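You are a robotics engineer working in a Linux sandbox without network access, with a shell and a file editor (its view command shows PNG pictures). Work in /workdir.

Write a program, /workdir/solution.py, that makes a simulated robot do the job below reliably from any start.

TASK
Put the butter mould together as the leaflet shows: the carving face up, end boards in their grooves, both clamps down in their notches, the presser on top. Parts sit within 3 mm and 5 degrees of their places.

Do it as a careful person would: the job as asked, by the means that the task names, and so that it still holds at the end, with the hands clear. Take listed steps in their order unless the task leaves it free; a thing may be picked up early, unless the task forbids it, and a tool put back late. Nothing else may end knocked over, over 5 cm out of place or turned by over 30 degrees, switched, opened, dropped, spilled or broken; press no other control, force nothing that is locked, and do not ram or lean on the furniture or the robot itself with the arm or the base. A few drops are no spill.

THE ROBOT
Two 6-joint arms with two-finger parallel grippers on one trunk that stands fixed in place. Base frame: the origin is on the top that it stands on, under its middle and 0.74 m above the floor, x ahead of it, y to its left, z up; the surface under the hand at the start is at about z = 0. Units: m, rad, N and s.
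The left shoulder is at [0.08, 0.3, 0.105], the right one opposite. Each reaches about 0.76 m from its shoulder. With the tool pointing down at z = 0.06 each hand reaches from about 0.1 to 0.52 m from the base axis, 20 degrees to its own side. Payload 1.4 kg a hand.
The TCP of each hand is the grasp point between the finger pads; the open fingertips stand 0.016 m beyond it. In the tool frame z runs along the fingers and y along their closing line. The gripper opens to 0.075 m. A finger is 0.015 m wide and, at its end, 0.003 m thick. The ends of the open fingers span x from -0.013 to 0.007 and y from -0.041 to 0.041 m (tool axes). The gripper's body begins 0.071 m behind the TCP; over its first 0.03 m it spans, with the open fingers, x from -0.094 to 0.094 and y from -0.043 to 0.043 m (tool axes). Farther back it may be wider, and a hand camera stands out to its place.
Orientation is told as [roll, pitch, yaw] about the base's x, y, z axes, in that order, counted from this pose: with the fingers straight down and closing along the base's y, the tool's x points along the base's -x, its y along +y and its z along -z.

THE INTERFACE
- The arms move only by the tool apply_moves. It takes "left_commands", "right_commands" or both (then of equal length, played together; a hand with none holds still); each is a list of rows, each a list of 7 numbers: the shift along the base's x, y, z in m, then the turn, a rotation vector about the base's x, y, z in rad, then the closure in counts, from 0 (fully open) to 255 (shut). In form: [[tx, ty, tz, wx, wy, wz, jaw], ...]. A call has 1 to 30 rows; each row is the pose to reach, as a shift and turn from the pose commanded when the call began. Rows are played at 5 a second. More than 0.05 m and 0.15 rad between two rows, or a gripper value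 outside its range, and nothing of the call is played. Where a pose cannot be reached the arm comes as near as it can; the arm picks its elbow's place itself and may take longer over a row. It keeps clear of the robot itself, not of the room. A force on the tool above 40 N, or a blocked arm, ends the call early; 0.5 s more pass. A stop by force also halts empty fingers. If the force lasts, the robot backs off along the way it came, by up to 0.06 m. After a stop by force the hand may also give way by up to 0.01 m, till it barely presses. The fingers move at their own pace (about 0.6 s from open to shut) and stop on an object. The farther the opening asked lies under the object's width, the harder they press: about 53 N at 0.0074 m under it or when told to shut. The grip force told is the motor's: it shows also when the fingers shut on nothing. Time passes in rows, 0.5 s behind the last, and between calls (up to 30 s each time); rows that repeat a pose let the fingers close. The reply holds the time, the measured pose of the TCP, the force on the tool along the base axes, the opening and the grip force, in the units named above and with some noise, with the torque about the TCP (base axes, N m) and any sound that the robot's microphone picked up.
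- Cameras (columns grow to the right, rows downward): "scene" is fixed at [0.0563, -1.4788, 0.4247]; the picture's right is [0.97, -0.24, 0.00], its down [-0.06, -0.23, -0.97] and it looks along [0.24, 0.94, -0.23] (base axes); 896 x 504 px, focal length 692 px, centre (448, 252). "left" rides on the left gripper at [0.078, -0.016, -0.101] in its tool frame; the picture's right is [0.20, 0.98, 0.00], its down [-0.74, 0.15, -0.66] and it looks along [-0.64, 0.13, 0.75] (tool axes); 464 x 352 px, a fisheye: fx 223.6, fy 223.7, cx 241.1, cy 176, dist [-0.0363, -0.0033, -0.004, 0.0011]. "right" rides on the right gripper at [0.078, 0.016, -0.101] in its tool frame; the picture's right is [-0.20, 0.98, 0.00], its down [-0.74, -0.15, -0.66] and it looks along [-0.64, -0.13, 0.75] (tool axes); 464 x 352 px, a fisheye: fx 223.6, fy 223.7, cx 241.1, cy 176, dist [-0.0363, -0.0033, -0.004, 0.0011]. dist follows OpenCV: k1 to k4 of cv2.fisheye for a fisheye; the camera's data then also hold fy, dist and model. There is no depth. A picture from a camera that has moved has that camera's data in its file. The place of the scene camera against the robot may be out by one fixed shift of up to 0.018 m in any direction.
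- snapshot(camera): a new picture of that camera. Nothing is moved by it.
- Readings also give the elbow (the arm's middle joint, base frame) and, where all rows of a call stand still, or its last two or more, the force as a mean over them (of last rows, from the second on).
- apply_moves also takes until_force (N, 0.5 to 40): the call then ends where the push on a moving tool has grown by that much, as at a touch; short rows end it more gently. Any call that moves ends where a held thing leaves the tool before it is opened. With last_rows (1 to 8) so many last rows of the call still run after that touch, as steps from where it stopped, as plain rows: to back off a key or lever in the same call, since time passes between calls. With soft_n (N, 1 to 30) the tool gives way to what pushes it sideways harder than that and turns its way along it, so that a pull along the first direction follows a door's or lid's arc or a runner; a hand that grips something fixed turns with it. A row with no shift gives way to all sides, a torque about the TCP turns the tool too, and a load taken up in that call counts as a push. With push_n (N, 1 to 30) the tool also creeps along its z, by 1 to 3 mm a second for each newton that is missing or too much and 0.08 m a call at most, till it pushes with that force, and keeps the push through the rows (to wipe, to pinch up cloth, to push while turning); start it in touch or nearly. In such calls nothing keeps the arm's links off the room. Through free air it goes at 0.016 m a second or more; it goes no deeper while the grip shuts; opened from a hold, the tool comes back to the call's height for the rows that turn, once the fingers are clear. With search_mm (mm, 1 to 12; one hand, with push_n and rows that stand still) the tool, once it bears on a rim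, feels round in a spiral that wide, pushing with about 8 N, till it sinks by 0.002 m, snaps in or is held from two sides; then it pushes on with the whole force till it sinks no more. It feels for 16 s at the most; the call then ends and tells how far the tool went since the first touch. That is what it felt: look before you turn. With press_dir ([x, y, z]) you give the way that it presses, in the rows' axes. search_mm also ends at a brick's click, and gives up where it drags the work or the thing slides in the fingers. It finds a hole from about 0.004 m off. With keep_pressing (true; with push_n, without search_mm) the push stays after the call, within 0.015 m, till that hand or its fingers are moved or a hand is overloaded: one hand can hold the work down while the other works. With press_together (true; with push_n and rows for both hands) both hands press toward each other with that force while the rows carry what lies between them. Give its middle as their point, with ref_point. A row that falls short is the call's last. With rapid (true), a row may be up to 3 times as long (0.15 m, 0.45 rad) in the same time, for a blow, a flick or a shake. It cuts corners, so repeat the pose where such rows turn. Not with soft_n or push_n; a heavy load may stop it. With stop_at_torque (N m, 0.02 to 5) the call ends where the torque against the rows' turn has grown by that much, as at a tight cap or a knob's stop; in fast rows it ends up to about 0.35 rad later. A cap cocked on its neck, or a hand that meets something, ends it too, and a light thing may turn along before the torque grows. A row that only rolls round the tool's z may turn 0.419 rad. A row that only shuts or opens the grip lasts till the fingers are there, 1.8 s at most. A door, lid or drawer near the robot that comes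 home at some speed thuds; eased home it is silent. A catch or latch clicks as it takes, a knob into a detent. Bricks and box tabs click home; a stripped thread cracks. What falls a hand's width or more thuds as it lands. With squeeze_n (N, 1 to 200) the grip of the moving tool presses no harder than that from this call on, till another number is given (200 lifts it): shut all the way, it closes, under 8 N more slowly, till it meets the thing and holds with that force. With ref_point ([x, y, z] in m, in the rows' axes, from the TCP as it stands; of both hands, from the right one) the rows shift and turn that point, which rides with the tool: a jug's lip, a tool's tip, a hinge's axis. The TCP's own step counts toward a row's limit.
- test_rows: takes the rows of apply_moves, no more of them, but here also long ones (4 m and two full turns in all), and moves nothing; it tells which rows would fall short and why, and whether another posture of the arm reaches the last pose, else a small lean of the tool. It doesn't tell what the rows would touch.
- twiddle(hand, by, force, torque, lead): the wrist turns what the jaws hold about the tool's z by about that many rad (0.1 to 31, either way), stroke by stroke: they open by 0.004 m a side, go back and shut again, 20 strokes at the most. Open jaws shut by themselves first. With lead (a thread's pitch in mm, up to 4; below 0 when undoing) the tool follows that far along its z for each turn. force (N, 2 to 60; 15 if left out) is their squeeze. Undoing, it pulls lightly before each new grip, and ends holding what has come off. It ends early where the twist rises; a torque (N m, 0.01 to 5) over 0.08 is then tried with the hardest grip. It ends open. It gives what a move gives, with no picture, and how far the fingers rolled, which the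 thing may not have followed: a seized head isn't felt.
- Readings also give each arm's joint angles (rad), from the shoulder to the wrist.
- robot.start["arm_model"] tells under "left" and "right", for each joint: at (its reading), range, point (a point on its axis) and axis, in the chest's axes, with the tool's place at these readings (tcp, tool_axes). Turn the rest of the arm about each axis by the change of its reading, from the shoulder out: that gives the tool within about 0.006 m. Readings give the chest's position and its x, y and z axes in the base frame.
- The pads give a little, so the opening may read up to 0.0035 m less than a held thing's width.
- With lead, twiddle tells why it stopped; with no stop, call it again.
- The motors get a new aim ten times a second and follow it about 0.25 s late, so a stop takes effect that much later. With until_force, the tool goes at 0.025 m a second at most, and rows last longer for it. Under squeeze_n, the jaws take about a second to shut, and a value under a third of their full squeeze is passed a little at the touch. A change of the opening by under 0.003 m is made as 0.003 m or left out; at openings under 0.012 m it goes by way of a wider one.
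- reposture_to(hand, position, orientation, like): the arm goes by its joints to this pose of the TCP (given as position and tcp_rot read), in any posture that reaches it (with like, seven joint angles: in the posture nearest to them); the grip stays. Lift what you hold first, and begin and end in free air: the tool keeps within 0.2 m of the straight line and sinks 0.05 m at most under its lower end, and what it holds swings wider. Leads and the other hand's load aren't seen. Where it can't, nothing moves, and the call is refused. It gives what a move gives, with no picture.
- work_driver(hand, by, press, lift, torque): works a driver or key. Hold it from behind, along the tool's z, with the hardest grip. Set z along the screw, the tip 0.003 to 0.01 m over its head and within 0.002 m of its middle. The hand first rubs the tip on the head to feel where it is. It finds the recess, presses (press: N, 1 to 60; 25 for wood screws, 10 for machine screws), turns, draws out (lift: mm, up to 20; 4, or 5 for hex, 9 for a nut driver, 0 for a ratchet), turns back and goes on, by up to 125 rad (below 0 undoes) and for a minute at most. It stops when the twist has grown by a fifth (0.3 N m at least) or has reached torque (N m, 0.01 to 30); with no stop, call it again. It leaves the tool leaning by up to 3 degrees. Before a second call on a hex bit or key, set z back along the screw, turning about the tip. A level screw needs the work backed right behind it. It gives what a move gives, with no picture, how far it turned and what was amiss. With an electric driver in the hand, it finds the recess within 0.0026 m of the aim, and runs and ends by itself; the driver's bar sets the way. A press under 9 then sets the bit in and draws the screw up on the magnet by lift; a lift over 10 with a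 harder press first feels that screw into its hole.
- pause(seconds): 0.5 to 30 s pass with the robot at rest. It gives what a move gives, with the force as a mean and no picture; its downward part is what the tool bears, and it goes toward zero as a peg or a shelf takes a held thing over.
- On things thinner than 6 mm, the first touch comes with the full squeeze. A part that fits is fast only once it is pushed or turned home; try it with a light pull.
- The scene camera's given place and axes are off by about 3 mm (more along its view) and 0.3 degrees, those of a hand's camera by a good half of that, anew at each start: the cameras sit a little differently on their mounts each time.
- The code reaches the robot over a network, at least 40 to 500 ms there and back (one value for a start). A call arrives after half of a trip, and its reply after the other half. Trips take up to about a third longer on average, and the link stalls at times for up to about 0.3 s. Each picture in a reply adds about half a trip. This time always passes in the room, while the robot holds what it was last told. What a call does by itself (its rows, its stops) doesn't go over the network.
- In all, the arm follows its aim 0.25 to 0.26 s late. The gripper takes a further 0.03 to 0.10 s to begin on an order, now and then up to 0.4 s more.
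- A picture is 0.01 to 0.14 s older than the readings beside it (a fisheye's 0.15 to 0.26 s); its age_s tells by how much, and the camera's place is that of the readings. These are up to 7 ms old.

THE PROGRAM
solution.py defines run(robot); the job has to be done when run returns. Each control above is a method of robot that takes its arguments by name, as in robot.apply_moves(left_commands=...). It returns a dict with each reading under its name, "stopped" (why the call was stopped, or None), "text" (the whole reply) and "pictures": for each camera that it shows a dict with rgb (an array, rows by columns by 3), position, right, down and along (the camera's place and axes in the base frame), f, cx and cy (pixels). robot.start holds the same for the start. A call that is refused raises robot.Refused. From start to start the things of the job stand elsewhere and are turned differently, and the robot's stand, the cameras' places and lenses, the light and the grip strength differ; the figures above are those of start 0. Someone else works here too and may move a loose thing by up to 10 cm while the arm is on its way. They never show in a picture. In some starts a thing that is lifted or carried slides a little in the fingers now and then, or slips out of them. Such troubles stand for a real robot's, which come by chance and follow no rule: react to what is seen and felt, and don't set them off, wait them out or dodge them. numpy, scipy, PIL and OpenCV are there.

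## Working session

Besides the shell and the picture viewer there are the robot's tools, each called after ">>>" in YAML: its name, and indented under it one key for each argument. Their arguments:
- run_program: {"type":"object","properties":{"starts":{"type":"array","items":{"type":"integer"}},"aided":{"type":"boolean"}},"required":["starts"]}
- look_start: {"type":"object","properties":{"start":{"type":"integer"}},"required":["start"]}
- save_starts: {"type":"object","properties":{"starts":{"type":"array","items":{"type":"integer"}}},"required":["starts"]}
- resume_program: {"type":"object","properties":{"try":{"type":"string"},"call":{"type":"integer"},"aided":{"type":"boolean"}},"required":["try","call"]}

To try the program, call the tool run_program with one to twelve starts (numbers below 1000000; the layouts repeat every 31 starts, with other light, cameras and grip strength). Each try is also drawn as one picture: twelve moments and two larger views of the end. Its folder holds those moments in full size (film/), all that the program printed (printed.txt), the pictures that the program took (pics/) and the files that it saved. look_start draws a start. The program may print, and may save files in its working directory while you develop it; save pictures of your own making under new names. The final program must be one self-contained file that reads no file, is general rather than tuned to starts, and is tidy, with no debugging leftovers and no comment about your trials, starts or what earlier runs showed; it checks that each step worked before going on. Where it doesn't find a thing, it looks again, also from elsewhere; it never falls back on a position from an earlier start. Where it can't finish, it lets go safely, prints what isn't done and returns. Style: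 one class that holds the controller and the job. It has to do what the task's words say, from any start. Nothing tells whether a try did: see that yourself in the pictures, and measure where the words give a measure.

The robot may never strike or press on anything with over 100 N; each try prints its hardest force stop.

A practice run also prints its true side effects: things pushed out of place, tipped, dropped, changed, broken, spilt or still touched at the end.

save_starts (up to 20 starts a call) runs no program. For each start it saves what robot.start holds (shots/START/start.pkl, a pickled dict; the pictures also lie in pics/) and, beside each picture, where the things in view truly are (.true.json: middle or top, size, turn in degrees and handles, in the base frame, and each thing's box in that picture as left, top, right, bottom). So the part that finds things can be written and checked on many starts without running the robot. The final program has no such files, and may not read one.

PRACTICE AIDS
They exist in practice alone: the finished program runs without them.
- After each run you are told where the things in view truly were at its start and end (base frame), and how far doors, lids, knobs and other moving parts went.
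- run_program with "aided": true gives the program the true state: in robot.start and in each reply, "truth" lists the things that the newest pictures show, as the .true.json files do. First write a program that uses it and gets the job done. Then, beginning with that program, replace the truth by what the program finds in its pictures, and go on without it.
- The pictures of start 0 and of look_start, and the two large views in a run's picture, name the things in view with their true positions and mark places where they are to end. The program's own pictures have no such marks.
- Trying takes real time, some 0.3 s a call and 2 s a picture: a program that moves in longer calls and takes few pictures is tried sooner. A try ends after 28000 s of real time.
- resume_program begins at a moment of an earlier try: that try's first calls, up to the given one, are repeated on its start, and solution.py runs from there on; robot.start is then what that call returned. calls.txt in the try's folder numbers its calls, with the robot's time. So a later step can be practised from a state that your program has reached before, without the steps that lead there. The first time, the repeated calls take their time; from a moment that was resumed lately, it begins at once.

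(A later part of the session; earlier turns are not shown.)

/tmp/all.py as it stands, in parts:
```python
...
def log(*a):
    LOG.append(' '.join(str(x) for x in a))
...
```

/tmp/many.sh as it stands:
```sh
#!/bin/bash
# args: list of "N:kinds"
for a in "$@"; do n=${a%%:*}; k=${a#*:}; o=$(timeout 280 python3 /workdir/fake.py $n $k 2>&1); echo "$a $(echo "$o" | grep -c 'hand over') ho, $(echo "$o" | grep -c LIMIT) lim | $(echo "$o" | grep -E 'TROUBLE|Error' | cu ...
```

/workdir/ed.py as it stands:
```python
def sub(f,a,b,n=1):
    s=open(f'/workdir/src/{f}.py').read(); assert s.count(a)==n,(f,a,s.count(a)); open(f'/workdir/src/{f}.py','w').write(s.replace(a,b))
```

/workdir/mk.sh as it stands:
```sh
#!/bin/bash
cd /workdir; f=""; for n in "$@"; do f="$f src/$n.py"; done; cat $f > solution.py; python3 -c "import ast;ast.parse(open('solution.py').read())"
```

```bash
cd /workdir && python3 - <<'EOF'
import re,glob
for f in sorted(glob.glob('runs/01[4-7]_*/log.txt')):
    L=[l for l in open(f) if l.startswith('  fit')]
    P=[re.match(r'  fit (\d+) pic (\d+) call \d+ (\w+) (\w+):([\d.]+)/(\d+) s ([-\d.]+) d (.*)',l) for l in L]
    for a,b in zip(P,P[1:]):
        if a and b and a[2]==b[2] and a[4]==b[4] and a[4] not in('base','rack','tray') and int(b[1])==int(a[1])+1:
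            g=float(b[7])-float(a[7]); m=float(b[5])
            if g>6 and m>0.72 and m<=min(max(float(a[5])+.15,.72),.85): print(f[5:16],a[0][2:],'|',b[5],b[6],b[7],b[8])
EOF
```

```text
016_start82 fit 183 pic 27 call 105 left side:0.68/41 s 6.0 d [-0.65  0.16  0.66  0.02 -0.1  -0.22] | 0.79 44 13.1 [ 0.02  0.48 -4.67 -0.22 -0.7  -0.24]
017_start91 fit 131 pic 19 call 73 left side:0.67/42 s 4.3 d [-0.53 -0.35  0.3   0.38  0.04 -0.48] | 0.78 45 12.4 [ 1.58  0.36 -6.53  0.18 -1.63 -0.22]
```

```bash
cd /workdir && cat > /tmp/e2.py <<'EOF'
from ed import sub
sub('see', '''            if result and (best.slack is None or (result["score"] > best.score + 2.5 and result["match"][0] > np.clip(best.match + 0.15, 0.72, 0.85))):
                best = SimpleNamespace(T=result["T"][0], match=result["match"][0], cover=result["cover"][0], score=result["score"], slack=slack)
''', '''            if result is not None:
                gain, match = result["score"] - best.score, result["match"][0]
                if best.slack is None or gain > 2.5 and match > (0.72 if gain > 6 else np.clip(best.match + 0.15, 0.72, 0.85)):
                    best = SimpleNamespace(T=result["T"][0], match=match, cover=result["cover"][0], score=result["score"], slack=slack)
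''')
EOF
python3 -c "import sys; sys.path.insert(0,'.'); exec(open('/tmp/e2.py').read())" && ./mk.sh kin model vis srch ctl see job dev exp7 && (/tmp/many.sh 21:side,end & /tmp/many.sh 14:plate,side,end; wait)
```

```text
14:plate,side,end 2 ho, 0 lim |  The butter mould is together. calls 174 pics 0 t 440.60000000000036 cpu 26 
21:side,end 2 ho, 0 lim |  The butter mould is together. calls 161 pics 0 t 398.90000000000026 cpu 26 
```

>>> run_program:
  starts: [88,69,92,93,94,95,96,97,98,99]
  aided: true

```text
start 88: the program ran to its end; ended at 640 s after 272 calls; force stops 0; side effects: none; picture: runs/018_start88/film.png
truly, at the start (base frame, m): butter mould base middle [0.314, 0.218, 0.014], turned -5.0 degrees; grooved mould side middle [0.328, 0.495, 0.042], turned 88.0 degrees; mould end board middle [0.48, 0.546, 0.037], turned -92.0 degrees; mould clamp middle [0.28, -0.069, 0.034], turned -90.0 degrees; grooved mould side middle [0.398, 0.492, 0.042], turned 88.0 degrees; mould end board middle [0.475, 0.431, 0.037], turned -92.0 degrees; mould clamp middle [0.28, -0.201, 0.034], turned -90.0 degrees; carved print plate middle [0.434, -0.064, 0.016], turned -17.0 degrees; butter presser middle [0.451, -0.215, 0.038], turned 78.0 degrees; small blue t-shirt middle [0.325, -0.395, 0.035], its own corners (two of the hem, then the upper outer ends) [[0.258, -0.395, 0.002], [0.313, -0.392, 0.002], [0.359, -0.49, 0.001], [0.271, -0.318, 0.001]], the middle of its top edge [0.43, -0.407, 0.004], 21% lying open; mould presser board middle [0.38, -0.135, 0.008], turned -90.0 degrees; butter mould leaflet middle [0.63, -0.238, 0.133], turned -91.0 degrees; mould side board middle [0.423, 0.491, 0.009], turned -92.0 degrees
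truly, at the end (base frame, m): butter mould base middle [0.197, 0.091, 0.014], turned 16.0 degrees; grooved mould side middle [0.188, 0.124, 0.046], turned -164.0 degrees; mould clamp middle [0.273, 0.112, 0.068], turned -74.0 degrees; grooved mould side middle [0.207, 0.058, 0.046], turned 16.0 degrees; mould end board middle [0.139, 0.074, 0.051], turned 106.0 degrees; mould clamp middle [0.123, 0.069, 0.068], turned -74.0 degrees; butter presser middle [0.198, 0.092, 0.098], turned 16.0 degrees; small blue t-shirt middle [0.325, -0.395, 0.035], its own corners (two of the hem, then the upper outer ends) [[0.258, -0.395, 0.002], [0.313, -0.392, 0.002], [0.359, -0.49, 0.001], [0.271, -0.318, 0.001]], the middle of its top edge [0.43, -0.407, 0.004], 21% lying open; mould side board middle [0.422, 0.491, 0.009], turned -92.0 degrees; mould presser board middle [0.38, -0.135, 0.008], turned -90.0 degrees; butter mould leaflet middle [0.63, -0.238, 0.133], turned -91.0 degrees
Trying again, as the fingers met something on their way to the end
The butter mould is together.

start 69: the program ran to its end; ended at 599 s after 270 calls; force stops 0; side effects: none; picture: runs/018_start69/film.png
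truly, at the start (base frame, m): butter mould base middle [0.248, -0.098, 0.014], turned 159.0 degrees; grooved mould side middle [0.227, 0.224, 0.042], turned 102.0 degrees; mould end board middle [0.362, 0.312, 0.037], turned -78.0 degrees; mould clamp middle [0.18, -0.419, 0.034], turned -90.0 degrees; grooved mould side middle [0.296, 0.239, 0.042], turned 102.0 degrees; mould end board middle [0.386, 0.199, 0.037], turned -78.0 degrees; mould clamp middle [0.18, -0.551, 0.034], turned -90.0 degrees; carved print plate middle [0.313, -0.344, 0.015], turned 73.0 degrees; butter presser middle [0.358, -0.485, 0.038], turned -90.0 degrees; mould side board middle [0.32, 0.244, 0.009], turned -78.0 degrees; mould presser board middle [0.28, -0.485, 0.008], turned -90.0 degrees; butter mould leaflet middle [0.534, -0.551, 0.133], turned -90.0 degrees; linen napkin middle [0.831, -0.262, 0.14], its own corners [[0.673, -0.417, 0.141], [0.975, -0.419, 0.14], [0.983, -0.116, 0.142], [0.681, -0.113, 0.14]], 100% lying open
truly, at the end (base frame, m): butter mould base middle [0.209, -0.025, 0.014], turned -166.0 degrees; grooved mould side middle [0.218, -0.059, 0.046], turned 14.0 degrees; mould end board middle [0.151, -0.04, 0.051], turned 103.0 degrees; mould clamp middle [0.134, -0.043, 0.068], turned 103.0 degrees; grooved mould side middle [0.202, 0.009, 0.046], turned -166.0 degrees; mould end board middle [0.268, -0.011, 0.051], turned -77.0 degrees; mould clamp middle [0.286, -0.007, 0.068], turned 103.0 degrees; carved print plate middle [0.21, -0.025, 0.03], turned -166.0 degrees; butter presser middle [0.211, -0.024, 0.098], turned 13.0 degrees; mould presser board middle [0.28, -0.485, 0.008], turned -90.0 degrees; mould side board middle [0.32, 0.244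, 0.009], turned -78.0 degrees; butter mould leaflet middle [0.534, -0.551, 0.133], turned -90.0 degrees; small blue t-shirt middle [0.225, -0.745, 0.035], its own corners (two of the hem, then the upper outer ends) [[0.158, -0.745, 0.002], [0.213, -0.742, 0.002], [0.259, -0.84, 0.001], [0.171, -0.668, 0.001]], the middle of its top edge [0.33, -0.757, 0.004], 21% lying open
Trying again, as the plate slipped out of the right hand
Trying again, as the plate slipped out of the right hand
The butter mould is together.

start 92: the program ran to its end; ended at 694 s after 256 calls; force stops 0; side effects: none; picture: runs/018_start92/film.png
truly, at the start (base frame, m): butter mould base middle [0.296, 0.294, 0.014], turned -103.0 degrees; grooved mould side middle [0.308, 0.584, 0.042], turned 99.0 degrees; mould end board middle [0.448, 0.664, 0.037], turned -81.0 degrees; mould clamp middle [0.28, -0.069, 0.034], turned -90.0 degrees; grooved mould side middle [0.377, 0.595, 0.042], turned 99.0 degrees; mould end board middle [0.465, 0.549, 0.037], turned -81.0 degrees; mould clamp middle [0.28, -0.201, 0.034], turned -90.0 degrees; carved print plate middle [0.355, -0.204, 0.016], turned -110.0 degrees; butter presser middle [0.458, -0.135, 0.038], turned -90.0 degrees; small blue t-shirt middle [0.325, -0.395, 0.035], its own corners (two of the hem, then the upper outer ends) [[0.258, -0.395, 0.002], [0.313, -0.392, 0.002], [0.359, -0.49, 0.001], [0.271, -0.318, 0.001]], the middle of its top edge [0.43, -0.407, 0.004], 21% lying open; mould presser board middle [0.38, -0.135, 0.008], turned -90.0 degrees; butter mould leaflet middle [0.631, -0.224, 0.133], turned -91.0 degrees; mould side board middle [0.402, 0.599, 0.009], turned -81.0 degrees
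truly, at the end (base frame, m): butter mould base middle [0.205, 0.092, 0.014], turned -164.0 degrees; grooved mould side middle [0.195, 0.125, 0.046], turned -164.0 degrees; mould end board middle [0.147, 0.075, 0.051], turned 107.0 degrees; mould clamp middle [0.28, 0.113, 0.068], turned -74.0 degrees; grooved mould side middle [0.215, 0.058, 0.046], turned 16.0 degrees; mould end board middle [0.263, 0.109, 0.051], turned 107.0 degrees; mould clamp middle [0.13, 0.069, 0.068], turned -74.0 degrees; butter presser middle [0.206, 0.092, 0.098], turned 17.0 degrees; small blue t-shirt middle [0.325, -0.395, 0.035], its own corners (two of the hem, then the upper outer ends) [[0.258, -0.395, 0.002], [0.313, -0.392, 0.002], [0.359, -0.49, 0.001], [0.271, -0.318, 0.001]], the middle of its top edge [0.43, -0.407, 0.004], 21% lying open; mould side board middle [0.4, 0.598, 0.009], turned -82.0 degrees; mould presser board middle [0.38, -0.135, 0.008], turned -90.0 degrees; butter mould leaflet middle [0.631, -0.224, 0.133], turned -91.0 degrees
The butter mould is together.

start 93: the program ran to its end; ended at 559 s after 244 calls; force stops 0; side effects: none; picture: runs/018_start93/film.png
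truly, at the start (base frame, m): butter mould base middle [0.343, -0.142, 0.014], turned -41.0 degrees; grooved mould side middle [0.279, 0.217, 0.042], turned 93.0 degrees; mould end board middle [0.426, 0.283, 0.037], turned -87.0 degrees; mould clamp middle [0.28, -0.369, 0.034], turned -90.0 degrees; grooved mould side middle [0.349, 0.221, 0.042], turned 93.0 degrees; mould end board middle [0.432, 0.168, 0.037], turned -87.0 degrees; mould clamp middle [0.28, -0.501, 0.034], turned -90.0 degrees; carved print plate middle [0.352, -0.409, 0.016], turned -64.0 degrees; butter presser middle [0.458, -0.435, 0.038], turned -90.0 degrees; mould side board middle [0.374, 0.222, 0.009], turned -87.0 degrees; mould presser board middle [0.38, -0.435, 0.008], turned -90.0 degrees; butter mould leaflet middle [0.627, -0.51, 0.133], turned -90.0 degrees; small blue t-shirt middle [0.325, -0.695, 0.035], its own corners (two of the hem, then the upper outer ends) [[0.258, -0.695, 0.002], [0.313, -0.692, 0.002], [0.359, -0.79, 0.001], [0.271, -0.618, 0.001]], the middle of its top edge [0.43, -0.707, 0.004], 21% lying open
truly, at the end (base frame, m): butter mould base middle [0.209, -0.033, 0.014], turned -2.0 degrees; grooved mould side middle [0.208, -0.067, 0.046], turned -2.0 degrees; mould end board middle [0.149, -0.031, 0.051], turned 88.0 degrees; mould clamp middle [0.132, -0.03, 0.068], turned 88.0 degrees; grooved mould side middle [0.21, 0.002, 0.046], turned 178.0 degrees; mould end board middle [0.27, -0.035, 0.051], turned -92.0 degrees; mould clamp middle [0.287, -0.035, 0.068], turned 88.0 degrees; carved print plate middle [0.209, -0.033, 0.03], turned -2.0 degrees; butter presser middle [0.21, -0.032, 0.098], turned -2.0 degrees; mould presser board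 middle [0.38, -0.435, 0.008], turned -90.0 degrees; mould side board middle [0.376, 0.223, 0.009], turned -87.0 degrees; small blue t-shirt middle [0.325, -0.695, 0.035], its own corners (two of the hem, then the upper outer ends) [[0.258, -0.695, 0.002], [0.313, -0.692, 0.002], [0.359, -0.79, 0.001], [0.271, -0.618, 0.001]], the middle of its top edge [0.43, -0.707, 0.004], 21% lying open; butter mould leaflet middle [0.627, -0.51, 0.133], turned -90.0 degrees
Trying again, as the plate is not where it was
The butter mould is together.

start 94: the program ran to its end; ended at 562 s after 256 calls; force stops 0; side effects: none; picture: runs/018_start94/film.png
truly, at the start (base frame, m): butter mould base middle [0.32, -0.152, 0.014], turned 64.0 degrees; grooved mould side middle [0.302, 0.223, 0.042], turned 79.0 degrees; mould end board middle [0.46, 0.251, 0.037], turned -101.0 degrees; mould clamp middle [0.28, -0.369, 0.034], turned -90.0 degrees; grooved mould side middle [0.371, 0.209, 0.042], turned 79.0 degrees; mould end board middle [0.438, 0.137, 0.037], turned -101.0 degrees; mould clamp middle [0.28, -0.501, 0.034], turned -90.0 degrees; carved print plate middle [0.341, -0.356, 0.016], turned 95.0 degrees; butter presser middle [0.382, -0.511, 0.038], turned -179.0 degrees; mould side board middle [0.395, 0.205, 0.009], turned -101.0 degrees; mould presser board middle [0.38, -0.435, 0.008], turned -90.0 degrees; butter mould leaflet middle [0.627, -0.51, 0.133], turned -90.0 degrees; small blue t-shirt middle [0.325, -0.695, 0.035], its own corners (two of the hem, then the upper outer ends) [[0.258, -0.695, 0.002], [0.313, -0.692, 0.002], [0.359, -0.79, 0.001], [0.271, -0.618, 0.001]], the middle of its top edge [0.43, -0.707, 0.004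], 21% lying open
truly, at the end (base frame, m): butter mould base middle [0.209, -0.067, 0.014], turned 178.0 degrees; grooved mould side middle [0.208, -0.101, 0.046], turned -2.0 degrees; mould end board middle [0.149, -0.065, 0.051], turned 88.0 degrees; mould clamp middle [0.131, -0.063, 0.068], turned 88.0 degrees; grooved mould side middle [0.21, -0.032, 0.046], turned 178.0 degrees; mould end board middle [0.269, -0.07, 0.051], turned -92.0 degrees; mould clamp middle [0.287, -0.07, 0.068], turned 88.0 degrees; carved print plate middle [0.209, -0.067, 0.03], turned -2.0 degrees; butter presser middle [0.21, -0.067, 0.098], turned 178.0 degrees; mould presser board middle [0.38, -0.435, 0.008], turned -90.0 degrees; mould side board middle [0.394, 0.205, 0.009], turned -101.0 degrees; small blue t-shirt middle [0.325, -0.695, 0.035], its own corners (two of the hem, then the upper outer ends) [[0.258, -0.695, 0.002], [0.313, -0.692, 0.002], [0.359, -0.79, 0.001], [0.271, -0.618, 0.001]], the middle of its top edge [0.43, -0.707, 0.004], 21% lying open; butter mould leaflet middle [0.627, -0.51, 0.133], turned -90.0 degrees
Trying again, as the base is not where it was
The butter mould is together.

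start 95: the program ran to its end; ended at 595 s after 264 calls; force stops 0; side effects: none; picture: runs/018_start95/film.png
truly, at the start (base frame, m): butter mould base middle [0.271, -0.089, 0.014], turned -21.0 degrees; grooved mould side middle [0.273, 0.238, 0.042], turned 116.0 degrees; mould end board middle [0.383, 0.355, 0.037], turned -64.0 degrees; mould clamp middle [0.23, -0.369, 0.034], turned -90.0 degrees; grooved mould side middle [0.336, 0.268, 0.042], turned 116.0 degrees; mould end board middle [0.433, 0.25, 0.037], turned -64.0 degrees; mould clamp middle [0.23, -0.501, 0.034], turned -90.0 degrees; carved print plate middle [0.305, -0.435, 0.016], turned -90.0 degrees; butter presser middle [0.408, -0.435, 0.038], turned -90.0 degrees; mould side board middle [0.358, 0.279, 0.009], turned -64.0 degrees; mould presser board middle [0.33, -0.435, 0.008], turned -90.0 degrees; small blue t-shirt middle [0.275, -0.695, 0.035], its own corners (two of the hem, then the upper outer ends) [[0.208, -0.695, 0.002], [0.263, -0.692, 0.002], [0.309, -0.79, 0.001], [0.221, -0.618, 0.001]], the middle of its top edge [0.38, -0.707, 0.004], 21% lying open; butter mould leaflet middle [0.577, -0.51, 0.133], turned -90.0 degrees
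truly, at the end (base frame, m): butter mould base middle [0.207, -0.029, 0.014], turned -1.0 degrees; grooved mould side middle [0.206, -0.064, 0.046], turned -1.0 degrees; mould end board middle [0.146, -0.029, 0.051], turned -91.0 degrees; mould clamp middle [0.129, -0.028, 0.068], turned -91.0 degrees; grooved mould side middle [0.207, 0.005, 0.046], turned 179.0 degrees; mould end board middle [0.267, -0.031, 0.051], turned -91.0 degrees; mould clamp middle [0.284, -0.03, 0.068], turned 89.0 degrees; butter presser middle [0.207, -0.029, 0.098], turned -1.0 degrees; mould presser board middle [0.33, -0.435, 0.008], turned -90.0 degrees; mould side board middle [0.358, 0.279, 0.009], turned -64.0 degrees; small blue t-shirt middle [0.275, -0.695, 0.035], its own corners (two of the hem, then the upper outer ends) [[0.208, -0.695, 0.002], [0.263, -0.692, 0.002], [0.309, -0.79, 0.001], [0.221, -0.618, 0.001]], the middle of its top edge [0.38, -0.707, 0.004], 21% lying open; butter mould leaflet middle [0.577, -0.51, 0.133], turned -90.0 degrees
Trying again, as the clamp is not where it was
Trying again, as the presser is not where it was
Trying again, as the base is not where it was
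The butter mould is together.

start 96: the program ran to its end; ended at 614 s after 252 calls; force stops 0; side effects: none; picture: runs/018_start96/film.png
truly, at the start (base frame, m): butter mould base middle [0.304, -0.128, 0.014], turned -131.0 degrees; grooved mould side middle [0.254, 0.242, 0.042], turned 95.0 degrees; mould end board middle [0.399, 0.313, 0.037], turned -85.0 degrees; mould clamp middle [0.23, -0.419, 0.034], turned -90.0 degrees; grooved mould side middle [0.324, 0.248, 0.042], turned 95.0 degrees; mould end board middle [0.409, 0.197, 0.037], turned -85.0 degrees; mould clamp middle [0.23, -0.551, 0.034], turned -90.0 degrees; carved print plate middle [0.306, -0.534, 0.016], turned 110.0 degrees; butter presser middle [0.394, -0.336, 0.036], turned 7.0 degrees; mould side board middle [0.349, 0.25, 0.009], turned -85.0 degrees; mould presser board middle [0.33, -0.485, 0.008], turned -90.0 degrees; butter mould leaflet middle [0.577, -0.56, 0.133], turned -90.0 degrees
truly, at the end (base frame, m): butter mould base middle [0.214, -0.039, 0.014], turned -164.0 degrees; grooved mould side middle [0.223, -0.072, 0.046], turned 16.0 degrees; mould end board middle [0.156, -0.056, 0.051], turned 106.0 degrees; mould clamp middle [0.139, -0.061, 0.068], turned 106.0 degrees; grooved mould side middle [0.204, -0.005, 0.046], turned -164.0 degrees; mould end board middle [0.272, -0.022, 0.051], turned -74.0 degrees; mould clamp middle [0.289, -0.017, 0.068], turned 106.0 degrees; carved print plate middle [0.214, -0.039, 0.03], turned -164.0 degrees; butter presser middle [0.214, -0.038, 0.098], turned 16.0 degrees; mould presser board middle [0.33, -0.485, 0.008], turned -90.0 degrees; mould side board middle [0.349, 0.25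, 0.009], turned -85.0 degrees; small blue t-shirt middle [0.275, -0.745, 0.035], its own corners (two of the hem, then the upper outer ends) [[0.208, -0.745, 0.002], [0.263, -0.742, 0.002], [0.309, -0.84, 0.001], [0.221, -0.668, 0.001]], the middle of its top edge [0.38, -0.757, 0.004], 21% lying open; butter mould leaflet middle [0.577, -0.56, 0.133], turned -90.0 degrees
Trying again, as the base is not where it was
The butter mould is together.

start 97: the program ran to its end; ended at 618 s after 253 calls; force stops 0; side effects: none; picture: runs/018_start97/film.png
truly, at the start (base frame, m): butter mould base middle [0.321, 0.279, 0.014], turned 4.0 degrees; grooved mould side middle [0.313, 0.517, 0.042], turned 94.0 degrees; mould end board middle [0.458, 0.586, 0.037], turned -86.0 degrees; mould clamp middle [0.28, -0.069, 0.034], turned -90.0 degrees; grooved mould side middle [0.383, 0.522, 0.042], turned 94.0 degrees; mould clamp middle [0.28, -0.201, 0.034], turned -90.0 degrees; carved print plate middle [0.37, -0.25, 0.016], turned 177.0 degrees; butter presser middle [0.426, -0.062, 0.038], turned -102.0 degrees; small blue t-shirt middle [0.325, -0.395, 0.035], its own corners (two of the hem, then the upper outer ends) [[0.258, -0.395, 0.002], [0.313, -0.392, 0.002], [0.359, -0.49, 0.001], [0.271, -0.318, 0.001]], the middle of its top edge [0.43, -0.407, 0.004], 21% lying open; mould presser board middle [0.38, -0.135, 0.008], turned -90.0 degrees; butter mould leaflet middle [0.627, -0.21, 0.133], turned -90.0 degrees; mould side board middle [0.408, 0.524, 0.009], turned -86.0 degrees
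truly, at the end (base frame, m): butter mould base middle [0.206, 0.092, 0.014], turned 15.0 degrees; grooved mould side middle [0.197, 0.125, 0.046], turned -165.0 degrees; mould end board middle [0.264, 0.108, 0.051], turned 105.0 degrees; mould clamp middle [0.281, 0.113, 0.068], turned -75.0 degrees; grooved mould side middle [0.215, 0.059, 0.046], turned 15.0 degrees; mould clamp middle [0.13, 0.071, 0.068], turned -75.0 degrees; butter presser middle [0.206, 0.093, 0.098], turned -165.0 degrees; small blue t-shirt middle [0.325, -0.395, 0.035], its own corners (two of the hem, then the upper outer ends) [[0.258, -0.395, 0.002], [0.313, -0.392, 0.002], [0.359, -0.49, 0.001], [0.271, -0.318, 0.001]], the middle of its top edge [0.43, -0.407, 0.004], 21% lying open; mould side board middle [0.407, 0.524, 0.009], turned -86.0 degrees; mould presser board middle [0.38, -0.135, 0.008], turned -90.0 degrees; butter mould leaflet middle [0.627, -0.21, 0.133], turned -90.0 degrees
The butter mould is together.

start 98: the program ran to its end; ended at 683 s after 260 calls; force stops 0; side effects: none; picture: runs/018_start98/film.png
truly, at the start (base frame, m): butter mould base middle [0.253, -0.099, 0.014], turned 156.0 degrees; grooved mould side middle [0.277, 0.216, 0.042], turned 111.0 degrees; mould end board middle [0.396, 0.324, 0.037], turned -69.0 degrees; mould clamp middle [0.23, -0.319, 0.034], turned -90.0 degrees; grooved mould side middle [0.342, 0.241, 0.042], turned 111.0 degrees; mould end board middle [0.438, 0.216, 0.037], turned -69.0 degrees; mould clamp middle [0.23, -0.451, 0.034], turned -90.0 degrees; carved print plate middle [0.302, -0.429, 0.016], turned -111.0 degrees; butter presser middle [0.408, -0.385, 0.038], turned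 -90.0 degrees; mould side board middle [0.366, 0.25, 0.009], turned -69.0 degrees; mould presser board middle [0.33, -0.385, 0.008], turned -90.0 degrees; butter mould leaflet middle [0.577, -0.46, 0.133], turned -90.0 degrees; small blue t-shirt middle [0.275, -0.645, 0.035], its own corners (two of the hem, then the upper outer ends) [[0.208, -0.645, 0.002], [0.263, -0.642, 0.002], [0.309, -0.74, 0.001], [0.221, -0.568, 0.001]], the middle of its top edge [0.38, -0.657, 0.004], 21% lying open
truly, at the end (base frame, m): butter mould base middle [0.206, -0.062, 0.014], turned -179.0 degrees; grooved mould side middle [0.205, -0.028, 0.046], turned -179.0 degrees; mould end board middle [0.266, -0.062, 0.051], turned -89.0 degrees; mould clamp middle [0.283, -0.061, 0.068], turned 91.0 degrees; grooved mould side middle [0.206, -0.097, 0.046], turned 1.0 degrees; mould end board middle [0.145, -0.064, 0.051], turned -89.0 degrees; mould clamp middle [0.127, -0.064, 0.068], turned 91.0 degrees; carved print plate middle [0.206, -0.062, 0.03], turned -179.0 degrees; butter presser middle [0.205, -0.063, 0.098], turned 1.0 degrees; mould presser board middle [0.329, -0.385, 0.008], turned -90.0 degrees; small blue t-shirt middle [0.275, -0.645, 0.035], its own corners (two of the hem, then the upper outer ends) [[0.208, -0.645, 0.002], [0.263, -0.642, 0.002], [0.309, -0.74, 0.001], [0.221, -0.568, 0.001]], the middle of its top edge [0.38, -0.657, 0.004], 21% lying open; mould side board middle [0.366, 0.25, 0.009], turned -69.0 degrees; butter mould leaflet middle [0.577, -0.46, 0.133], turned -90.0 degrees
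The butter mould is together.

start 99: the program ran to its end; ended at 535 s after 239 calls; force stops 0; side effects: none; picture: runs/018_start99/film.png
truly, at the start (base frame, m): butter mould base middle [0.186, -0.106, 0.014], turned 130.0 degrees; grooved mould side middle [0.202, 0.247, 0.042], turned 98.0 degrees; mould end board middle [0.343, 0.324, 0.037], turned -82.0 degrees; mould clamp middle [0.18, -0.369, 0.034], turned -90.0 degrees; grooved mould side middle [0.271, 0.256, 0.042], turned 98.0 degrees; mould end board middle [0.358, 0.209, 0.037], turned -82.0 degrees; mould clamp middle [0.18, -0.501, 0.034], turned -90.0 degrees; carved print plate middle [0.316, -0.318, 0.016], turned 170.0 degrees; butter presser middle [0.308, -0.511, 0.038], turned 2.0 degrees; mould side board middle [0.296, 0.26, 0.009], turned -82.0 degrees; mould presser board middle [0.28, -0.435, 0.008], turned -90.0 degrees; butter mould leaflet middle [0.535, -0.525, 0.133], turned -90.0 degrees; linen napkin middle [0.831, -0.212, 0.14], its own corners [[0.673, -0.367, 0.141], [0.975, -0.369, 0.14], [0.983, -0.066, 0.142], [0.681, -0.063, 0.14]], 100% lying open; small blue t-shirt middle [0.225, -0.695, 0.035], its own corners (two of the hem, then the upper outer ends) [[0.158, -0.695, 0.002], [0.213, -0.692, 0.002], [0.259, -0.79, 0.001], [0.171, -0.618, 0.001]], the middle of its top edge [0.33, -0.707, 0.004], 21% lying open
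truly, at the end (base frame, m): butter mould base middle [0.219, -0.007, 0.014], turned 179.0 degrees; grooved mould side middle [0.22, 0.027, 0.046], turned 179.0 degrees; mould end board middle [0.28, -0.008, 0.051], turned 89.0 degrees; mould clamp middle [0.297, -0.008, 0.068], turned 89.0 degrees; grooved mould side middle [0.219, -0.042, 0.046], turned -1.0 degrees; mould end board middle [0.159, -0.007, 0.051], turned -91.0 degrees; mould clamp middle [0.142, -0.006, 0.068], turned 89.0 degrees; carved print plate middle [0.219, -0.007, 0.03], turned 179.0 degrees; butter presser middle [0.22, -0.007, 0.098], turned -1.0 degrees; mould presser board middle [0.28, -0.435, 0.008], turned -90.0 degrees; mould side board middle [0.296, 0.26, 0.009], turned -82.0 degrees; butter mould leaflet middle [0.535, -0.525, 0.133], turned -90.0 degrees; small blue t-shirt middle [0.225, -0.695, 0.035], its own corners (two of the hem, then the upper outer ends) [[0.158, -0.695, 0.002], [0.213, -0.692, 0.002], [0.259, -0.79, 0.001], [0.171, -0.618, 0.001]], the middle of its top edge [0.33, -0.707, 0.004], 21% lying open
The butter mould is together.
```

```bash
cd /workdir && cat brief.py && python3 brief.py '018_*' | cut -c1-260
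```

```text
import sys,glob,re
for d in sorted(glob.glob('/workdir/runs/'+sys.argv[1])):
    out=[];hov=pr=0
    for l in open(d+'/log.txt'):
        l=l.rstrip()
        if l.startswith('== '): out.append('|'+' '.join(l.split()[1:3]));hov=pr=0
        elif l.startswith('  hover'): hov+=1
        elif l.startswith('  pressed'): pr+=1
        elif l.startswith('seated'):
            v=[abs(float(x)) for x in re.search(r'\[(.*)\]',l).group(1).split()]
            out.append(f"h{hov}p{pr}{'' if 'True' in l else ' NOT'}({max(v[:3]):.1f},{max(v[3:]):.1f})")
        elif l.startswith('  slid'):
            v=[float(x) for x in re.search(r'\[(.*)\]',l).group(1).split()]; out.append(f"slid({max(v[:3],key=abs):.0f},{max(v[3:],key=abs):.0f})")
        elif l.startswith('DROP '): out.append('\n   '+' '.join(l.split()[:3]))
        elif l.startswith('TROUBLE'): out.append('\n   !'+l[8:])
        elif 'STOP' in l or 'Error' in l: out.append('\n   '+l.strip()[:110])
        elif l.startswith('FOUND') and any(o.startswith('|') for o in out): out.append('FOUND '+l.split()[1])
        elif l.startswith('calls'): out.append('| '+' '.join(l.split()[:4]+l.split()[6:]))
    print(d.split('/')[-1],' '.join(out))
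018_start69 |base left |plate right 
   STOP 39 stopped in row 6 (right hand): the held thing left the tool; the commanded pose is now the measured on 
   !the plate slipped out of the right hand @ 39 FOUND plate |plate right 
   STOP 53 stopped in row 6 (right hand): the held thing left the tool; the commanded pose is now the measured on 
   !the plate slipped out of the right hand @ 53 FOUND plate |plate right h1p1(0.6,0.5) |side left h1p1(0.3,0.1) |side left slid(-1,-0) h1p1(0.4,0.3) |end left slid(-2,3) h1p1(0.7,0.1) |end left h1p1(0.4,0.2) |clamp right h2p1(0.6,0.2) |clamp right h2p1(0.3,0.
018_start88 |base left |plate right h1p1(0.3,0.4) |side left h1p1(0.4,0.6) |side left h2p1(0.3,0.1) |end left h1p1(0.3,0.2) |end left 
   !the fingers met something on their way to the end @ 153 |end left h1p1(0.3,0.2) |clamp right h2p1(0.5,0.2) |clamp left h2p1(0.3,0.3) |presser right h2p1(1.2,0.2) | calls 272 pics 73 cpu 69
018_start92 |base left |plate right h1p1(0.2,0.1) |side left h1p1(0.6,0.5) |side left h1p1(0.4,0.1) |end left h1p1(0.4,0.3) |end left h1p1(0.1,0.3) |clamp right h2p1(0.9,0.2) |clamp left h2p1(0.4,0.2) |presser right slid(-1,0) h2p1(1.2,0.5) | calls 256 pics 69
018_start93 |base left |plate right 
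   !the plate is not where it was @ 34 FOUND plate |plate right slid(1,1) h1p1(0.2,0.1) |side left h1p1(0.3,0.3) |side left h1p1(0.2,0.2) |end left h1p1(0.3,0.2) |end left h1p1(0.6,0.4) |clamp right h2p1(0.5,0.3) |clamp right h2p1(0.5,0.4) |presser right slid(
018_start94 |base left 
   !the base is not where it was @ 18 FOUND base |base left |plate right h1p1(0.6,0.3) |side left h1p1(0.4,0.3) |side left h1p1(0.6,0.3) |end left slid(-3,1) h1p1(0.4,0.7) |end left h1p1(0.5,0.2) |clamp right h2p1(0.7,0.4) |clamp right h2p1(0.4,0.3) |presser r
018_start95 |base left |plate right h1p1(0.5,0.3) |side left h1p1(0.4,0.2) |side left h1p1(0.3,0.1) |end left h1p1(0.3,0.4) |end left slid(-3,-1) h1p1(0.4,0.2) |clamp right h2p1(0.3,0.6) |clamp right 
   !the clamp is not where it was @ 208 FOUND clamp |presser right 
   !the presser is not where it was @ 228 FOUND presser |presser right slid(-3,2) 
   !the base is not where it was @ 240 FOUND base slid(-10,1) h1p1(1.0,0.6) | calls 264 pics 77 cpu 71
018_start96 |base right 
   !the base is not where it was @ 27 FOUND base |base right |plate right h1p1(0.4,0.2) |side left h1p1(0.4,0.3) |side left h1p1(0.1,0.3) |end left h1p1(0.6,0.2) |end left h1p1(0.5,0.2) |clamp right h2p1(0.6,0.2) |clamp right h2p1(0.3,0.3) |presser right h1p1(
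018_start97 |base left |plate right slid(1,-0) h1p1(0.2,0.2) |side left slid(-1,-0) h1p1(0.4,0.2) |side left slid(-1,-0) h1p1(0.8,0.5) |end left h1p1(0.4,0.2) |end left h1p1(0.2,0.3) |clamp right h2p1(0.7,0.2) |clamp left h2p1(0.4,0.2) |presser right h1p1(1.0,
018_start98 |base left |plate right h1p1(0.1,0.2) |side left h1p1(0.2,0.2) |side left h6p1(0.6,0.1) |end left h1p1(0.1,0.4) |end left h1p1(0.3,0.1) |clamp right h2p1(0.2,0.4) |clamp right h2p1(0.4,0.3) |presser right slid(1,-1) h1p1(0.4,0.1) | calls 260 pics 7
018_start99 |base left |plate right h1p1(0.7,0.2) |side left h1p1(0.4,0.4) |side left h1p1(0.5,0.2) |end left h1p1(0.1,0.3) |end left h1p1(0.5,0.2) |clamp right h2p1(0.3,0.3) |clamp right h2p1(0.5,0.1) |presser right h1p1(1.4,0.2) | calls 239 pics 67 cpu 55
```

View /workdir/runs/018_start95/film.png

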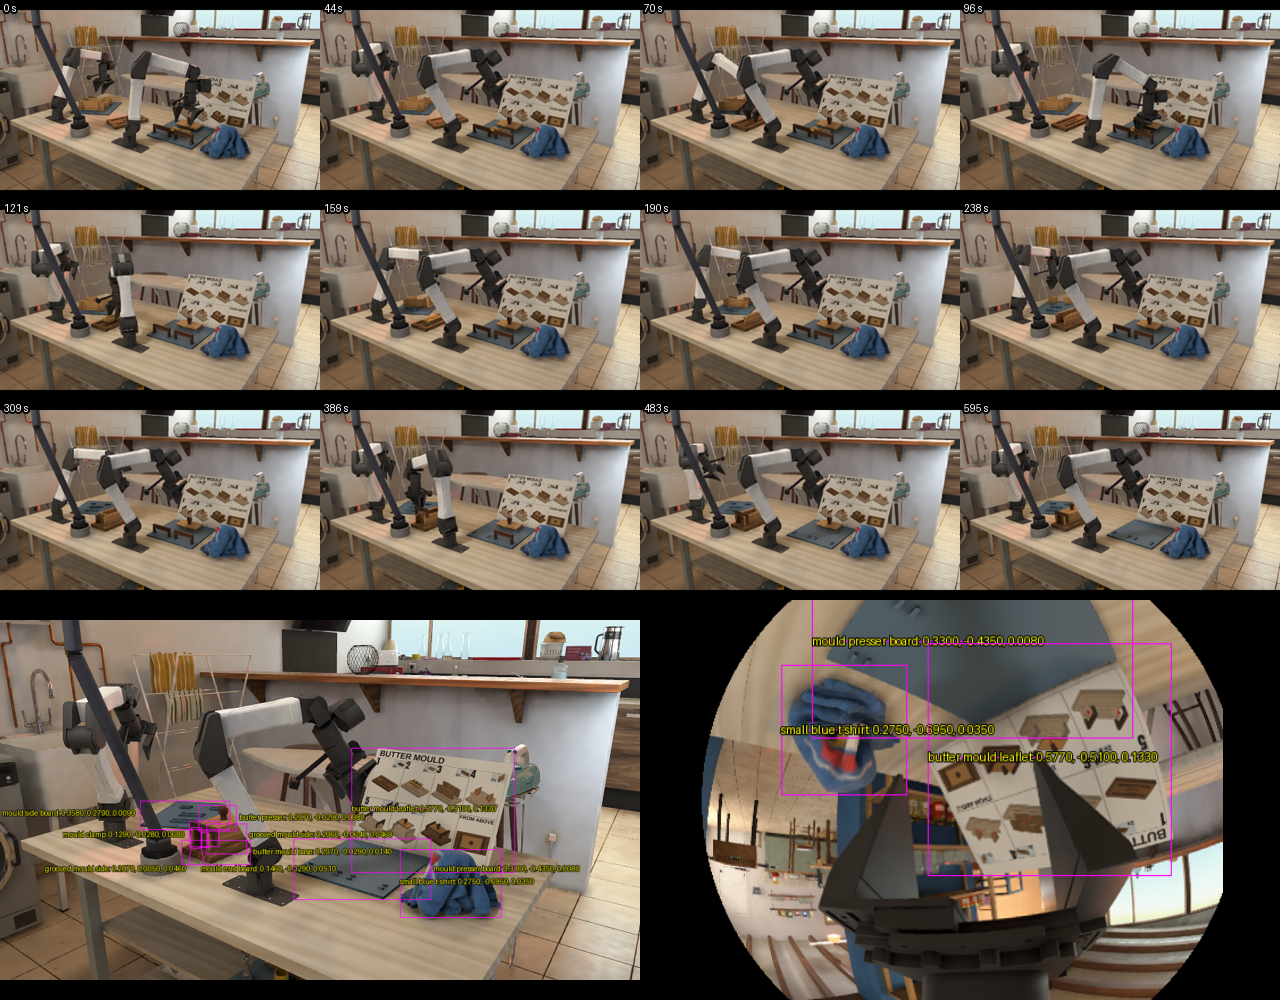

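```bash
cd /workdir && awk '/@ 19[0-9]/{f=1} f' runs/018_start95/log.txt | cut -c1-210 | head -120
```

```text
  gripped @ 190 [-2.19  1.09 -1.66 -0.09 -0.13  0.13] w 0.011 F [-0.2, 0.3, 0.1] bias [ 0.  -0.2 -0.1  0.1 -0.1  0.2]
   truth clamp [287. -36. 154.] yaw 89.0 tilt 0
  fit 191 pic 54 call 194 right clamp:0.90/26 s 13.1 d [ 0.22 -0.27 -0.02 -0.37 -0.18 -0.12]
  fit 192 pic 54 call 194 right clamp:0.96/25 s 14.7 d [ 0.63 -0.28  0.45 -0.43 -0.74 -0.08]
  fit 193 pic 54 call 194 right base:0.85/70 side:0.95/35 side:0.91/40 end:0.98/11 end:0.93/8 clamp:0.89/37 plate:0.94/14 s 108.7 d [-0.54 -0.58 -1.01 -0.1  -0.27  0.27]
   truth clamp [285. -32. 118.] yaw 89.0 tilt 1
  fit 194 pic 55 call 196 right clamp:0.81/27 s 10.4 d [ 0.12 -0.16  0.07 -0.3  -0.15 -0.08]
  fit 195 pic 55 call 196 right clamp:0.89/26 s 12.4 d [ 0.43 -0.11  1.02 -0.42 -0.8   0.  ]
  fit 196 pic 55 call 196 right base:0.91/73 side:0.98/34 side:0.92/38 end:0.99/12 end:0.93/8 clamp:0.86/41 plate:0.90/14 s 119.9 d [-0.04  0.17  0.66 -0.    0.16 -0.13]
   truth clamp [285. -31. 111.] yaw 89.0 tilt 1
  fit 197 pic 56 call 199 right clamp:0.87/29 s 12.9 d [ 0.04 -0.21  0.   -0.3  -0.16 -0.17]
  fit 198 pic 56 call 199 right clamp:0.86/28 s 11.9 d [ 0.47 -0.13  1.   -0.43 -0.92 -0.04]
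  fit 199 pic 56 call 199 right base:0.93/73 side:0.95/35 side:0.94/37 end:0.99/12 end:0.90/8 clamp:0.90/43 plate:0.91/14 s 122.4 d [ 0.11  0.29  0.21 -0.01 -0.02 -0.01]
  hover @ 199 [-0.15 -0.01 41.74  0.09  0.26 -0.45] w 0.011 F [-0.8, -1.0, -1.4] bias [-0.  -0.1  0.1 -0.1  0.  -0. ]
  sunk to 0.030 @ 200 [ 0.17  0.75 28.3   0.12  0.04  0.04] w 0.011 F [-1.0, -1.0, -1.4] bias [-0.  -0.1  0.1 -0.1  0.  -0. ]
   truth clamp [285. -31.  81.] yaw 90.0 tilt 0
  fit 200 pic 57 call 202 right clamp:0.71/29 s 5.5 d [ 0.13 -0.25 -0.02 -0.41 -0.19 -0.16]
  fit 201 pic 57 call 202 right clamp:0.68/28 s 5.1 d [-1.83  0.54  6.05  0.05  1.44 -0.22]
  fit 202 pic 57 call 202 right base:0.94/78 side:0.96/35 side:0.88/33 end:0.99/11 end:0.98/13 clamp:0.91/34 plate:0.79/14 s 119.7 d [-0.07  0.34  0.47  0.04  0.03  0.02]
  hover @ 202 [ 0.42 -0.22 11.71  0.03  0.18  0.31] w 0.011 F [-0.7, -0.7, -0.6] bias [-0.  -0.2  0.3 -0.3  0.1 -0. ]
  sunk to 0.000 @ 203 [ 0.39  0.31 -0.72 -0.22 -0.38  0.09] w 0.011 F [1.7, 0.3, 0.8] bias [-0.  -0.2  0.3 -0.3  0.1 -0. ]
  sunk to -0.004 @ 204 [ 0.44 -0.16 -1.58 -0.37 -0.37  0.1 ] w 0.011 F [-0.1, 0.5, 4.0] bias [-0.  -0.2  0.3 -0.3  0.1 -0. ]
   truth clamp [285. -31.  68.] yaw 89.0 tilt 0
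  fit 203 pic 58 call 205 right clamp:0.74/25 s 5.5 d [ 0.33 -0.2  -0.01 -0.13 -0.12 -0.14]
  fit 204 pic 58 call 205 right clamp:0.74/26 s 5.8 d [ 0.73 -0.25 -0.24 -0.1  -0.35 -0.08]
  fit 205 pic 58 call 205 right base:0.97/75 side:0.96/37 side:0.87/34 end:0.97/9 end:0.95/14 clamp:0.90/31 plate:0.86/13 s 122.3 d [-0.21  0.3   0.21  0.08  0.08 -0.1 ]
  pressed @ 205 [ 0.89 -0.33 -1.59 -0.1  -0.22  0.41] w 0.011 F [-0.1, 0.5, 4.0] bias [-0.  -0.2  0.3 -0.3  0.1 -0. ]
  fit 206 pic 59 call 208 right base:0.95/80 side:0.97/38 side:0.93/35 end:0.99/9 end:0.93/8 clamp:0.91/40 plate:0.84/15 s 131.4 d [ 0.22 -0.56 -0.06 -0.1   0.    0.11]
  fit 207 pic 59 call 208 right clamp:0.70/34 s 7.1 d [-0.06  0.31 -0.23  0.14 -0.13  0.16]
  fit 208 pic 59 call 208 right clamp:0.70/34 s 7.2 d [ 0.22  0.43 -1.09  0.44 -0.13  0.2 ]
TROUBLE the clamp is not where it was @ 208
  fit 209 pic 60 call 210 right base:0.71/29 side:0.83/28 side:0.56/7 end:0.77/12 end:0.23/1 clamp:0.83/3 plate:1.00/1 s 22.0 d [ 0.8   0.73  0.44  0.01  0.12 -0.02]
  clamp? match 0.92 cover 4 score 2 colour 0.04 room 0 @ 210
  clamp? match 0.73 cover 6 score 1 colour 0.05 room -8 @ 210
  clamp? match 0.27 cover 11 score -4 colour 0.74 room 0 @ 210
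  clamp? match 0.25 cover 12 score -4 colour 0.83 room 4 @ 210
  clamp? match 0.00 cover 0 score -inf colour 0.05 room 6 @ 210
no clamp [276.73 -32.35  42.     0.     0.    88.08] @ 210
  fit 215 pic 61 call 214 right base:0.91/34 side:0.77/24 side:0.86/25 end:0.97/10 end:0.61/12 clamp:0.96/33 plate:0.80/15 s 74.1 d [ 1.11  0.75 -0.49  0.02  0.11 -0.08]
  clamp? match 0.69 cover 11 score 3 colour 0.09 room 0 @ 214
  clamp? match 0.30 cover 8 score -2 colour 0.62 room -0 @ 214
  clamp? match 0.41 cover 13 score -2 colour -0.01 room 7 @ 214
  clamp? match 0.33 cover 10 score -3 colour 0.23 room 6 @ 214
  clamp? match 0.31 cover 12 score -3 colour 0.10 room 5 @ 214
no clamp [276.73 -32.35  42.     0.     0.    88.08] @ 214
  fit 221 pic 62 call 218 left base:0.77/36 side:0.00/0 side:0.68/1 end:0.00/0 end:0.00/0 clamp:0.00/0 plate:0.00/0 s 16.0 d [ 0.48  0.2  -0.6   0.01  0.02  0.2 ]
  fit 222 pic 62 call 218 left rack:1.00/48 s 46.5 d [ 0.74  0.07  0.08 -0.03 -0.02  0.2 ]
  clamp? match 0.38 cover 4 score -1 colour 0.19 room 8 @ 218
  clamp? match 0.41 cover 6 score -1 colour 0.02 room 11 @ 218
  clamp? match 0.00 cover 0 score -inf colour 0.48 room -12 @ 218
  clamp? match 0.00 cover 0 score -inf colour 0.60 room 4 @ 218
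  clamp? match 0.00 cover 0 score -inf colour 0.00 room 0 @ 218
no clamp [276.73 -32.35  42.     0.     0.    88.08] @ 218
  fit 228 pic 63 call 223 right tray:0.84/48 s 29.0 d [ 2.06  1.12 -1.79  0.37 -0.27  0.2 ]
  fit 229 pic 63 call 223 right presser:0.95/26 s 19.1 d [-0.21  1.26  1.55 -0.02  0.7   0.03]
  fit 230 pic 63 call 223 right presser:0.94/26 s 21.7 d [-0.13  0.81  2.83 -0.85  1.3   0.36]
  clamp? match 0.59 cover 9 score 3 colour 0.64 room -32 @ 223
  clamp? match 0.54 cover 10 score 2 colour 0.60 room -30 @ 223
  clamp? match 0.55 cover 9 score 1 colour 0.70 room -31 @ 223
  clamp? match 0.42 cover 9 score 0 colour 0.57 room -38 @ 223
  clamp? match 0.00 cover 0 score -inf colour 0.00 room 0 @ 223
no clamp [276.73 -32.35  42.     0.     0.    88.08] @ 223
  fit 236 pic 64 call 226 right base:0.82/49 side:0.87/35 side:0.80/37 end:0.81/12 end:0.97/10 clamp:0.53/15 plate:0.93/15 s 70.0 d [ 0.07  1.46  0.08 -0.04  0.14  0.3 ]
  fit 237 pic 64 call 226 right base:0.77/52 side:0.83/39 side:0.77/40 end:0.81/12 end:0.97/9 plate:0.94/15 s 67.3 d [ 0.03  1.46  0.09 -0.05  0.14  0.31]
  fit 238 pic 64 call 226 right clamp:0.57/17 s 0.6 d [ 0.05  0.11 -0.01 -0.06  0.03 -0.1 ]
  fit 239 pic 64 call 226 right clamp:0.59/15 s 0.7 d [-1.65  0.35  0.44 -0.04 -0.41 -0.47]
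  clamp? match 0.85 cover 11 score 8 colour 0.33 room 0 @ 226
FOUND clamp [277.09 -32.21  39.88  -0.21  -0.22  88.21] @ 226
== presser right cost 0.02 grip [-0.   -0.    0.05  0.05 -0.08  1.05] 0.055 @ 226
   truth presser [ 370. -376.   38.] yaw -91.0 tilt 0
  fit 245 pic 65 call 228 right tray:1.00/26 s 23.7 d [ 1.56 -0.42  1.2   0.23  0.22 -0.33]
  fit 246 pic 65 call 228 right presser:0.01/39 s -22.7 d [-0.06 -0.12 -0.03  0.02 -0.05  0.03]
  fit 247 pic 65 call 228 right presser:0.47/32 s -2.2 d [ 5.78 10.14  4.8   0.21  0.31 -0.28]
TROUBLE the presser is not where it was @ 228
   truth presser [ 364. -367.   38.] yaw -91.0 tilt 0
  fit 248 pic 66 call 230 right tray:0.92/39 s 30.6 d [-0.09  0.86  0.56 -0.17  0.04 -0.08]
  presser? match 1.00 cover 24 score 24 colour 0.93 room 2 @ 230
FOUND presser [ 351.08 -372.08   11.48   -0.91   -2.03   88.35] @ 230
== presser right cost 0.02 grip [ 0.    0.    0.05 -0.09 -0.05 -2.09] 0.055 @ 230
  fit 254 pic 67 call 232 right tray:0.97/34 s 28.5 d [ 0.82  0.2  -0.14 -0.06 -0.07  0.26]
  fit 255 pic 67 call 232 right presser:0.99/39 s 32.6 d [-0.21  0.71 -1.94  0.78  0.1   0.26]
  fit 256 pic 67 call 232 right presser:1.00/39 s 35.6 d [-0.47  0.29 -2.92  0.85  0.73  0.1 ]
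  fit 257 pic 68 call 234 right tray:0.95/35 s 28.0 d [-0.46  0.27  0.3   0.04  0.04  0.08]
  fit 258 pic 68 call 234 right presser:0.98/37 s 32.0 d [-0.18  0.09  0.03  0.2   0.21 -0.07]
  fit 259 pic 68 call 234 right presser:0.98/37 s 32.2 d [-0.21  0.06 -0.02  0.29  0.32 -0.15]
  at grip @ 236 [ 1.07 -0.43  1.85  0.05  0.34  0.05] w 0.0545 F [-3.8, 1.9, -1.6] bias [ 0. -0. -0.  0. -0.  0.]
  gripped @ 237 [ 1.   -0.68  1.53  0.11  0.28 -0.07] w 0.027 F [0.3, 0.8, 0.6] bias [ 0. -0. -0.  0. -0.  0.]
   truth presser [207. -28. 142.] yaw 1.0 tilt 0
  fit 260 pic 69 call 240 right presser:0.77/41 s 11.0 d [ 0.21  0.35 -2.11  0.25 -0.19  2.03]
  fit 261 pic 69 call 240 right presser:0.80/40 s 17.2 d [-0.03 -0.66 -3.3  -0.22  0.4   2.  ]
  slid [-0.03 -0.66 -3.3  -0.22  0.4   2.  ] @ 240
  fit 262 pic 69 call 240 right base:0.86/36 side:0.58/20 side:1.00/2 end:0.57/0 end:0.00/0 clamp:0.88/9 clamp:0.76/18 plate:0.00/0 s 29.3 d [-0.55  0.17 -0.18  0.05  0.09 -0.18]
  fit 263 pic 69 call 240 right base:0.73/43 side:1.00/2 end:0.16/5 end:0.39/2 clamp:0.84/10 clamp:0.75/18 plate:0.04/15 s 14.9 d [-0.36  0.12 -0.01  0.06  0.06 -0.15]
  fit 264 pic 69 call 240 right base:0.73/43 side:1.00/2 end:0.14/6 end:0.38/2 clamp:0.84/10 clamp:0.75/18 s 22.7 d [-0.39  0.09 -0.01  0.07  0.06 -0.15]
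TROUBLE the base is not where it was @ 240
   truth presser [ 266. -130.  186.] yaw 81.0 tilt 39
  base? [0.91 0.95 1.   0.   0.94 0.   0.84 0.96] [29.69 17.3   0.96  0.    3.04  0.   16.48  6.09] score 37 @ 242
no base [197.55 -29.47   0.     0.     0.    -1.89] @ 242
   truth presser [224.   9. 179.] yaw -80.0 tilt 30
  base? [1.   0.91 0.91 0.   0.99 0.   0.75 0.55] [29.27 21.04  8.85  0.   12.25  0.   31.77 10.44] score 56 @ 245
FOUND base [198.05 -29.76   0.     0.     0.    -2.07] @ 245
   truth presser [209. -30. 136.] yaw 0.0 tilt 1
  fit 269 pic 72 call 247 right presser:0.45/37 s -2.6 d [-0.26  0.98 -0.18  0.15 -0.06  1.19]
  fit 270 pic 72 call 247 right presser:0.93/30 s 16.9 d [ -0.15   0.11 -10.37  -0.31   0.21   1.15]
  slid [ -0.15   0.11 -10.37  -0.31   0.21   1.15] @ 247
  fit 271 pic 72 call 247 right base:0.88/34 side:0.76/18 side:0.98/4 end:0.00/0 end:1.00/2 clamp:0.85/7 clamp:0.86/18 plate:0.00/0 s 35.0 d [-1.36 -0.01  0.25  0.   -0.18  0.1 ]
   truth presser [209. -29. 129.] yaw -1.0 tilt 0
  fit 272 pic 73 call 249 right presser:0.96/30 s 18.9 d [ 0.04 -0.14 -0.04 -0.12 -0.02  0.15]
  fit 273 pic 73 call 249 right presser:0.96/30 s 19.0 d [-0.06 -0.31 -0.24 -0.55  0.27  0.08]
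  fit 274 pic 73 call 249 right base:0.91/35 side:0.85/18 side:0.87/4 end:0.00/0 end:1.00/0 clamp:0.85/7 clamp:0.82/18 plate:0.00/0 s 37.5 d [-0.23  0.16  0.05 -0.    0.13  0.06]
   truth presser [208. -27. 116.] yaw 0.0 tilt 0
  fit 275 pic 74 call 254 right presser:0.95/30 s 18.6 d [-0.04 -0.1   0.01 -0.1   0.    0.18]
  fit 276 pic 74 call 254 right presser:0.96/30 s 18.7 d [-0.13 -0.28 -0.2  -0.42  0.25  0.12]
  fit 277 pic 74 call 254 right base:0.98/36 side:0.77/18 side:0.91/3 end:0.00/0 end:0.00/0 clamp:0.92/14 clamp:0.85/18 plate:0.00/0 s 45.3 d [ 0.23 -0.16 -0.03  0.04  0.13 -0.04]
  hover @ 254 [-1.03 -0.89 19.87  0.21 -0.06  0.53] w 0.0267 F [1.9, 3.2, 0.6] bias [-0.  -0.4  0.1  0.1  0.1  0.1]
  sunk to 0.004 @ 255 [ 0.52  0.77  3.72  0.26 -0.05 -0.19] w 0.0267 F [2.4, 2.1, 0.1] bias [-0.  -0.4  0.1  0.1  0.1  0.1]
  sunk to -0.004 @ 256 [-0.02 -0.32  0.69 -0.49  0.29  0.12] w 0.0267 F [-1.1, -1.3, 1.7] bias [-0.  -0.4  0.1  0.1  0.1  0.1]
   truth presser [207. -29.  98.] yaw -1.0 tilt 0
  fit 278 pic 75 call 257 right presser:0.91/30 s 17.2 d [-0.06  0.02 -0.07  0.15  0.02  0.35]
  fit 279 pic 75 call 257 right presser:0.91/30 s 17.4 d [ 0.08  0.26  0.2   0.74 -0.39  0.44]
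```

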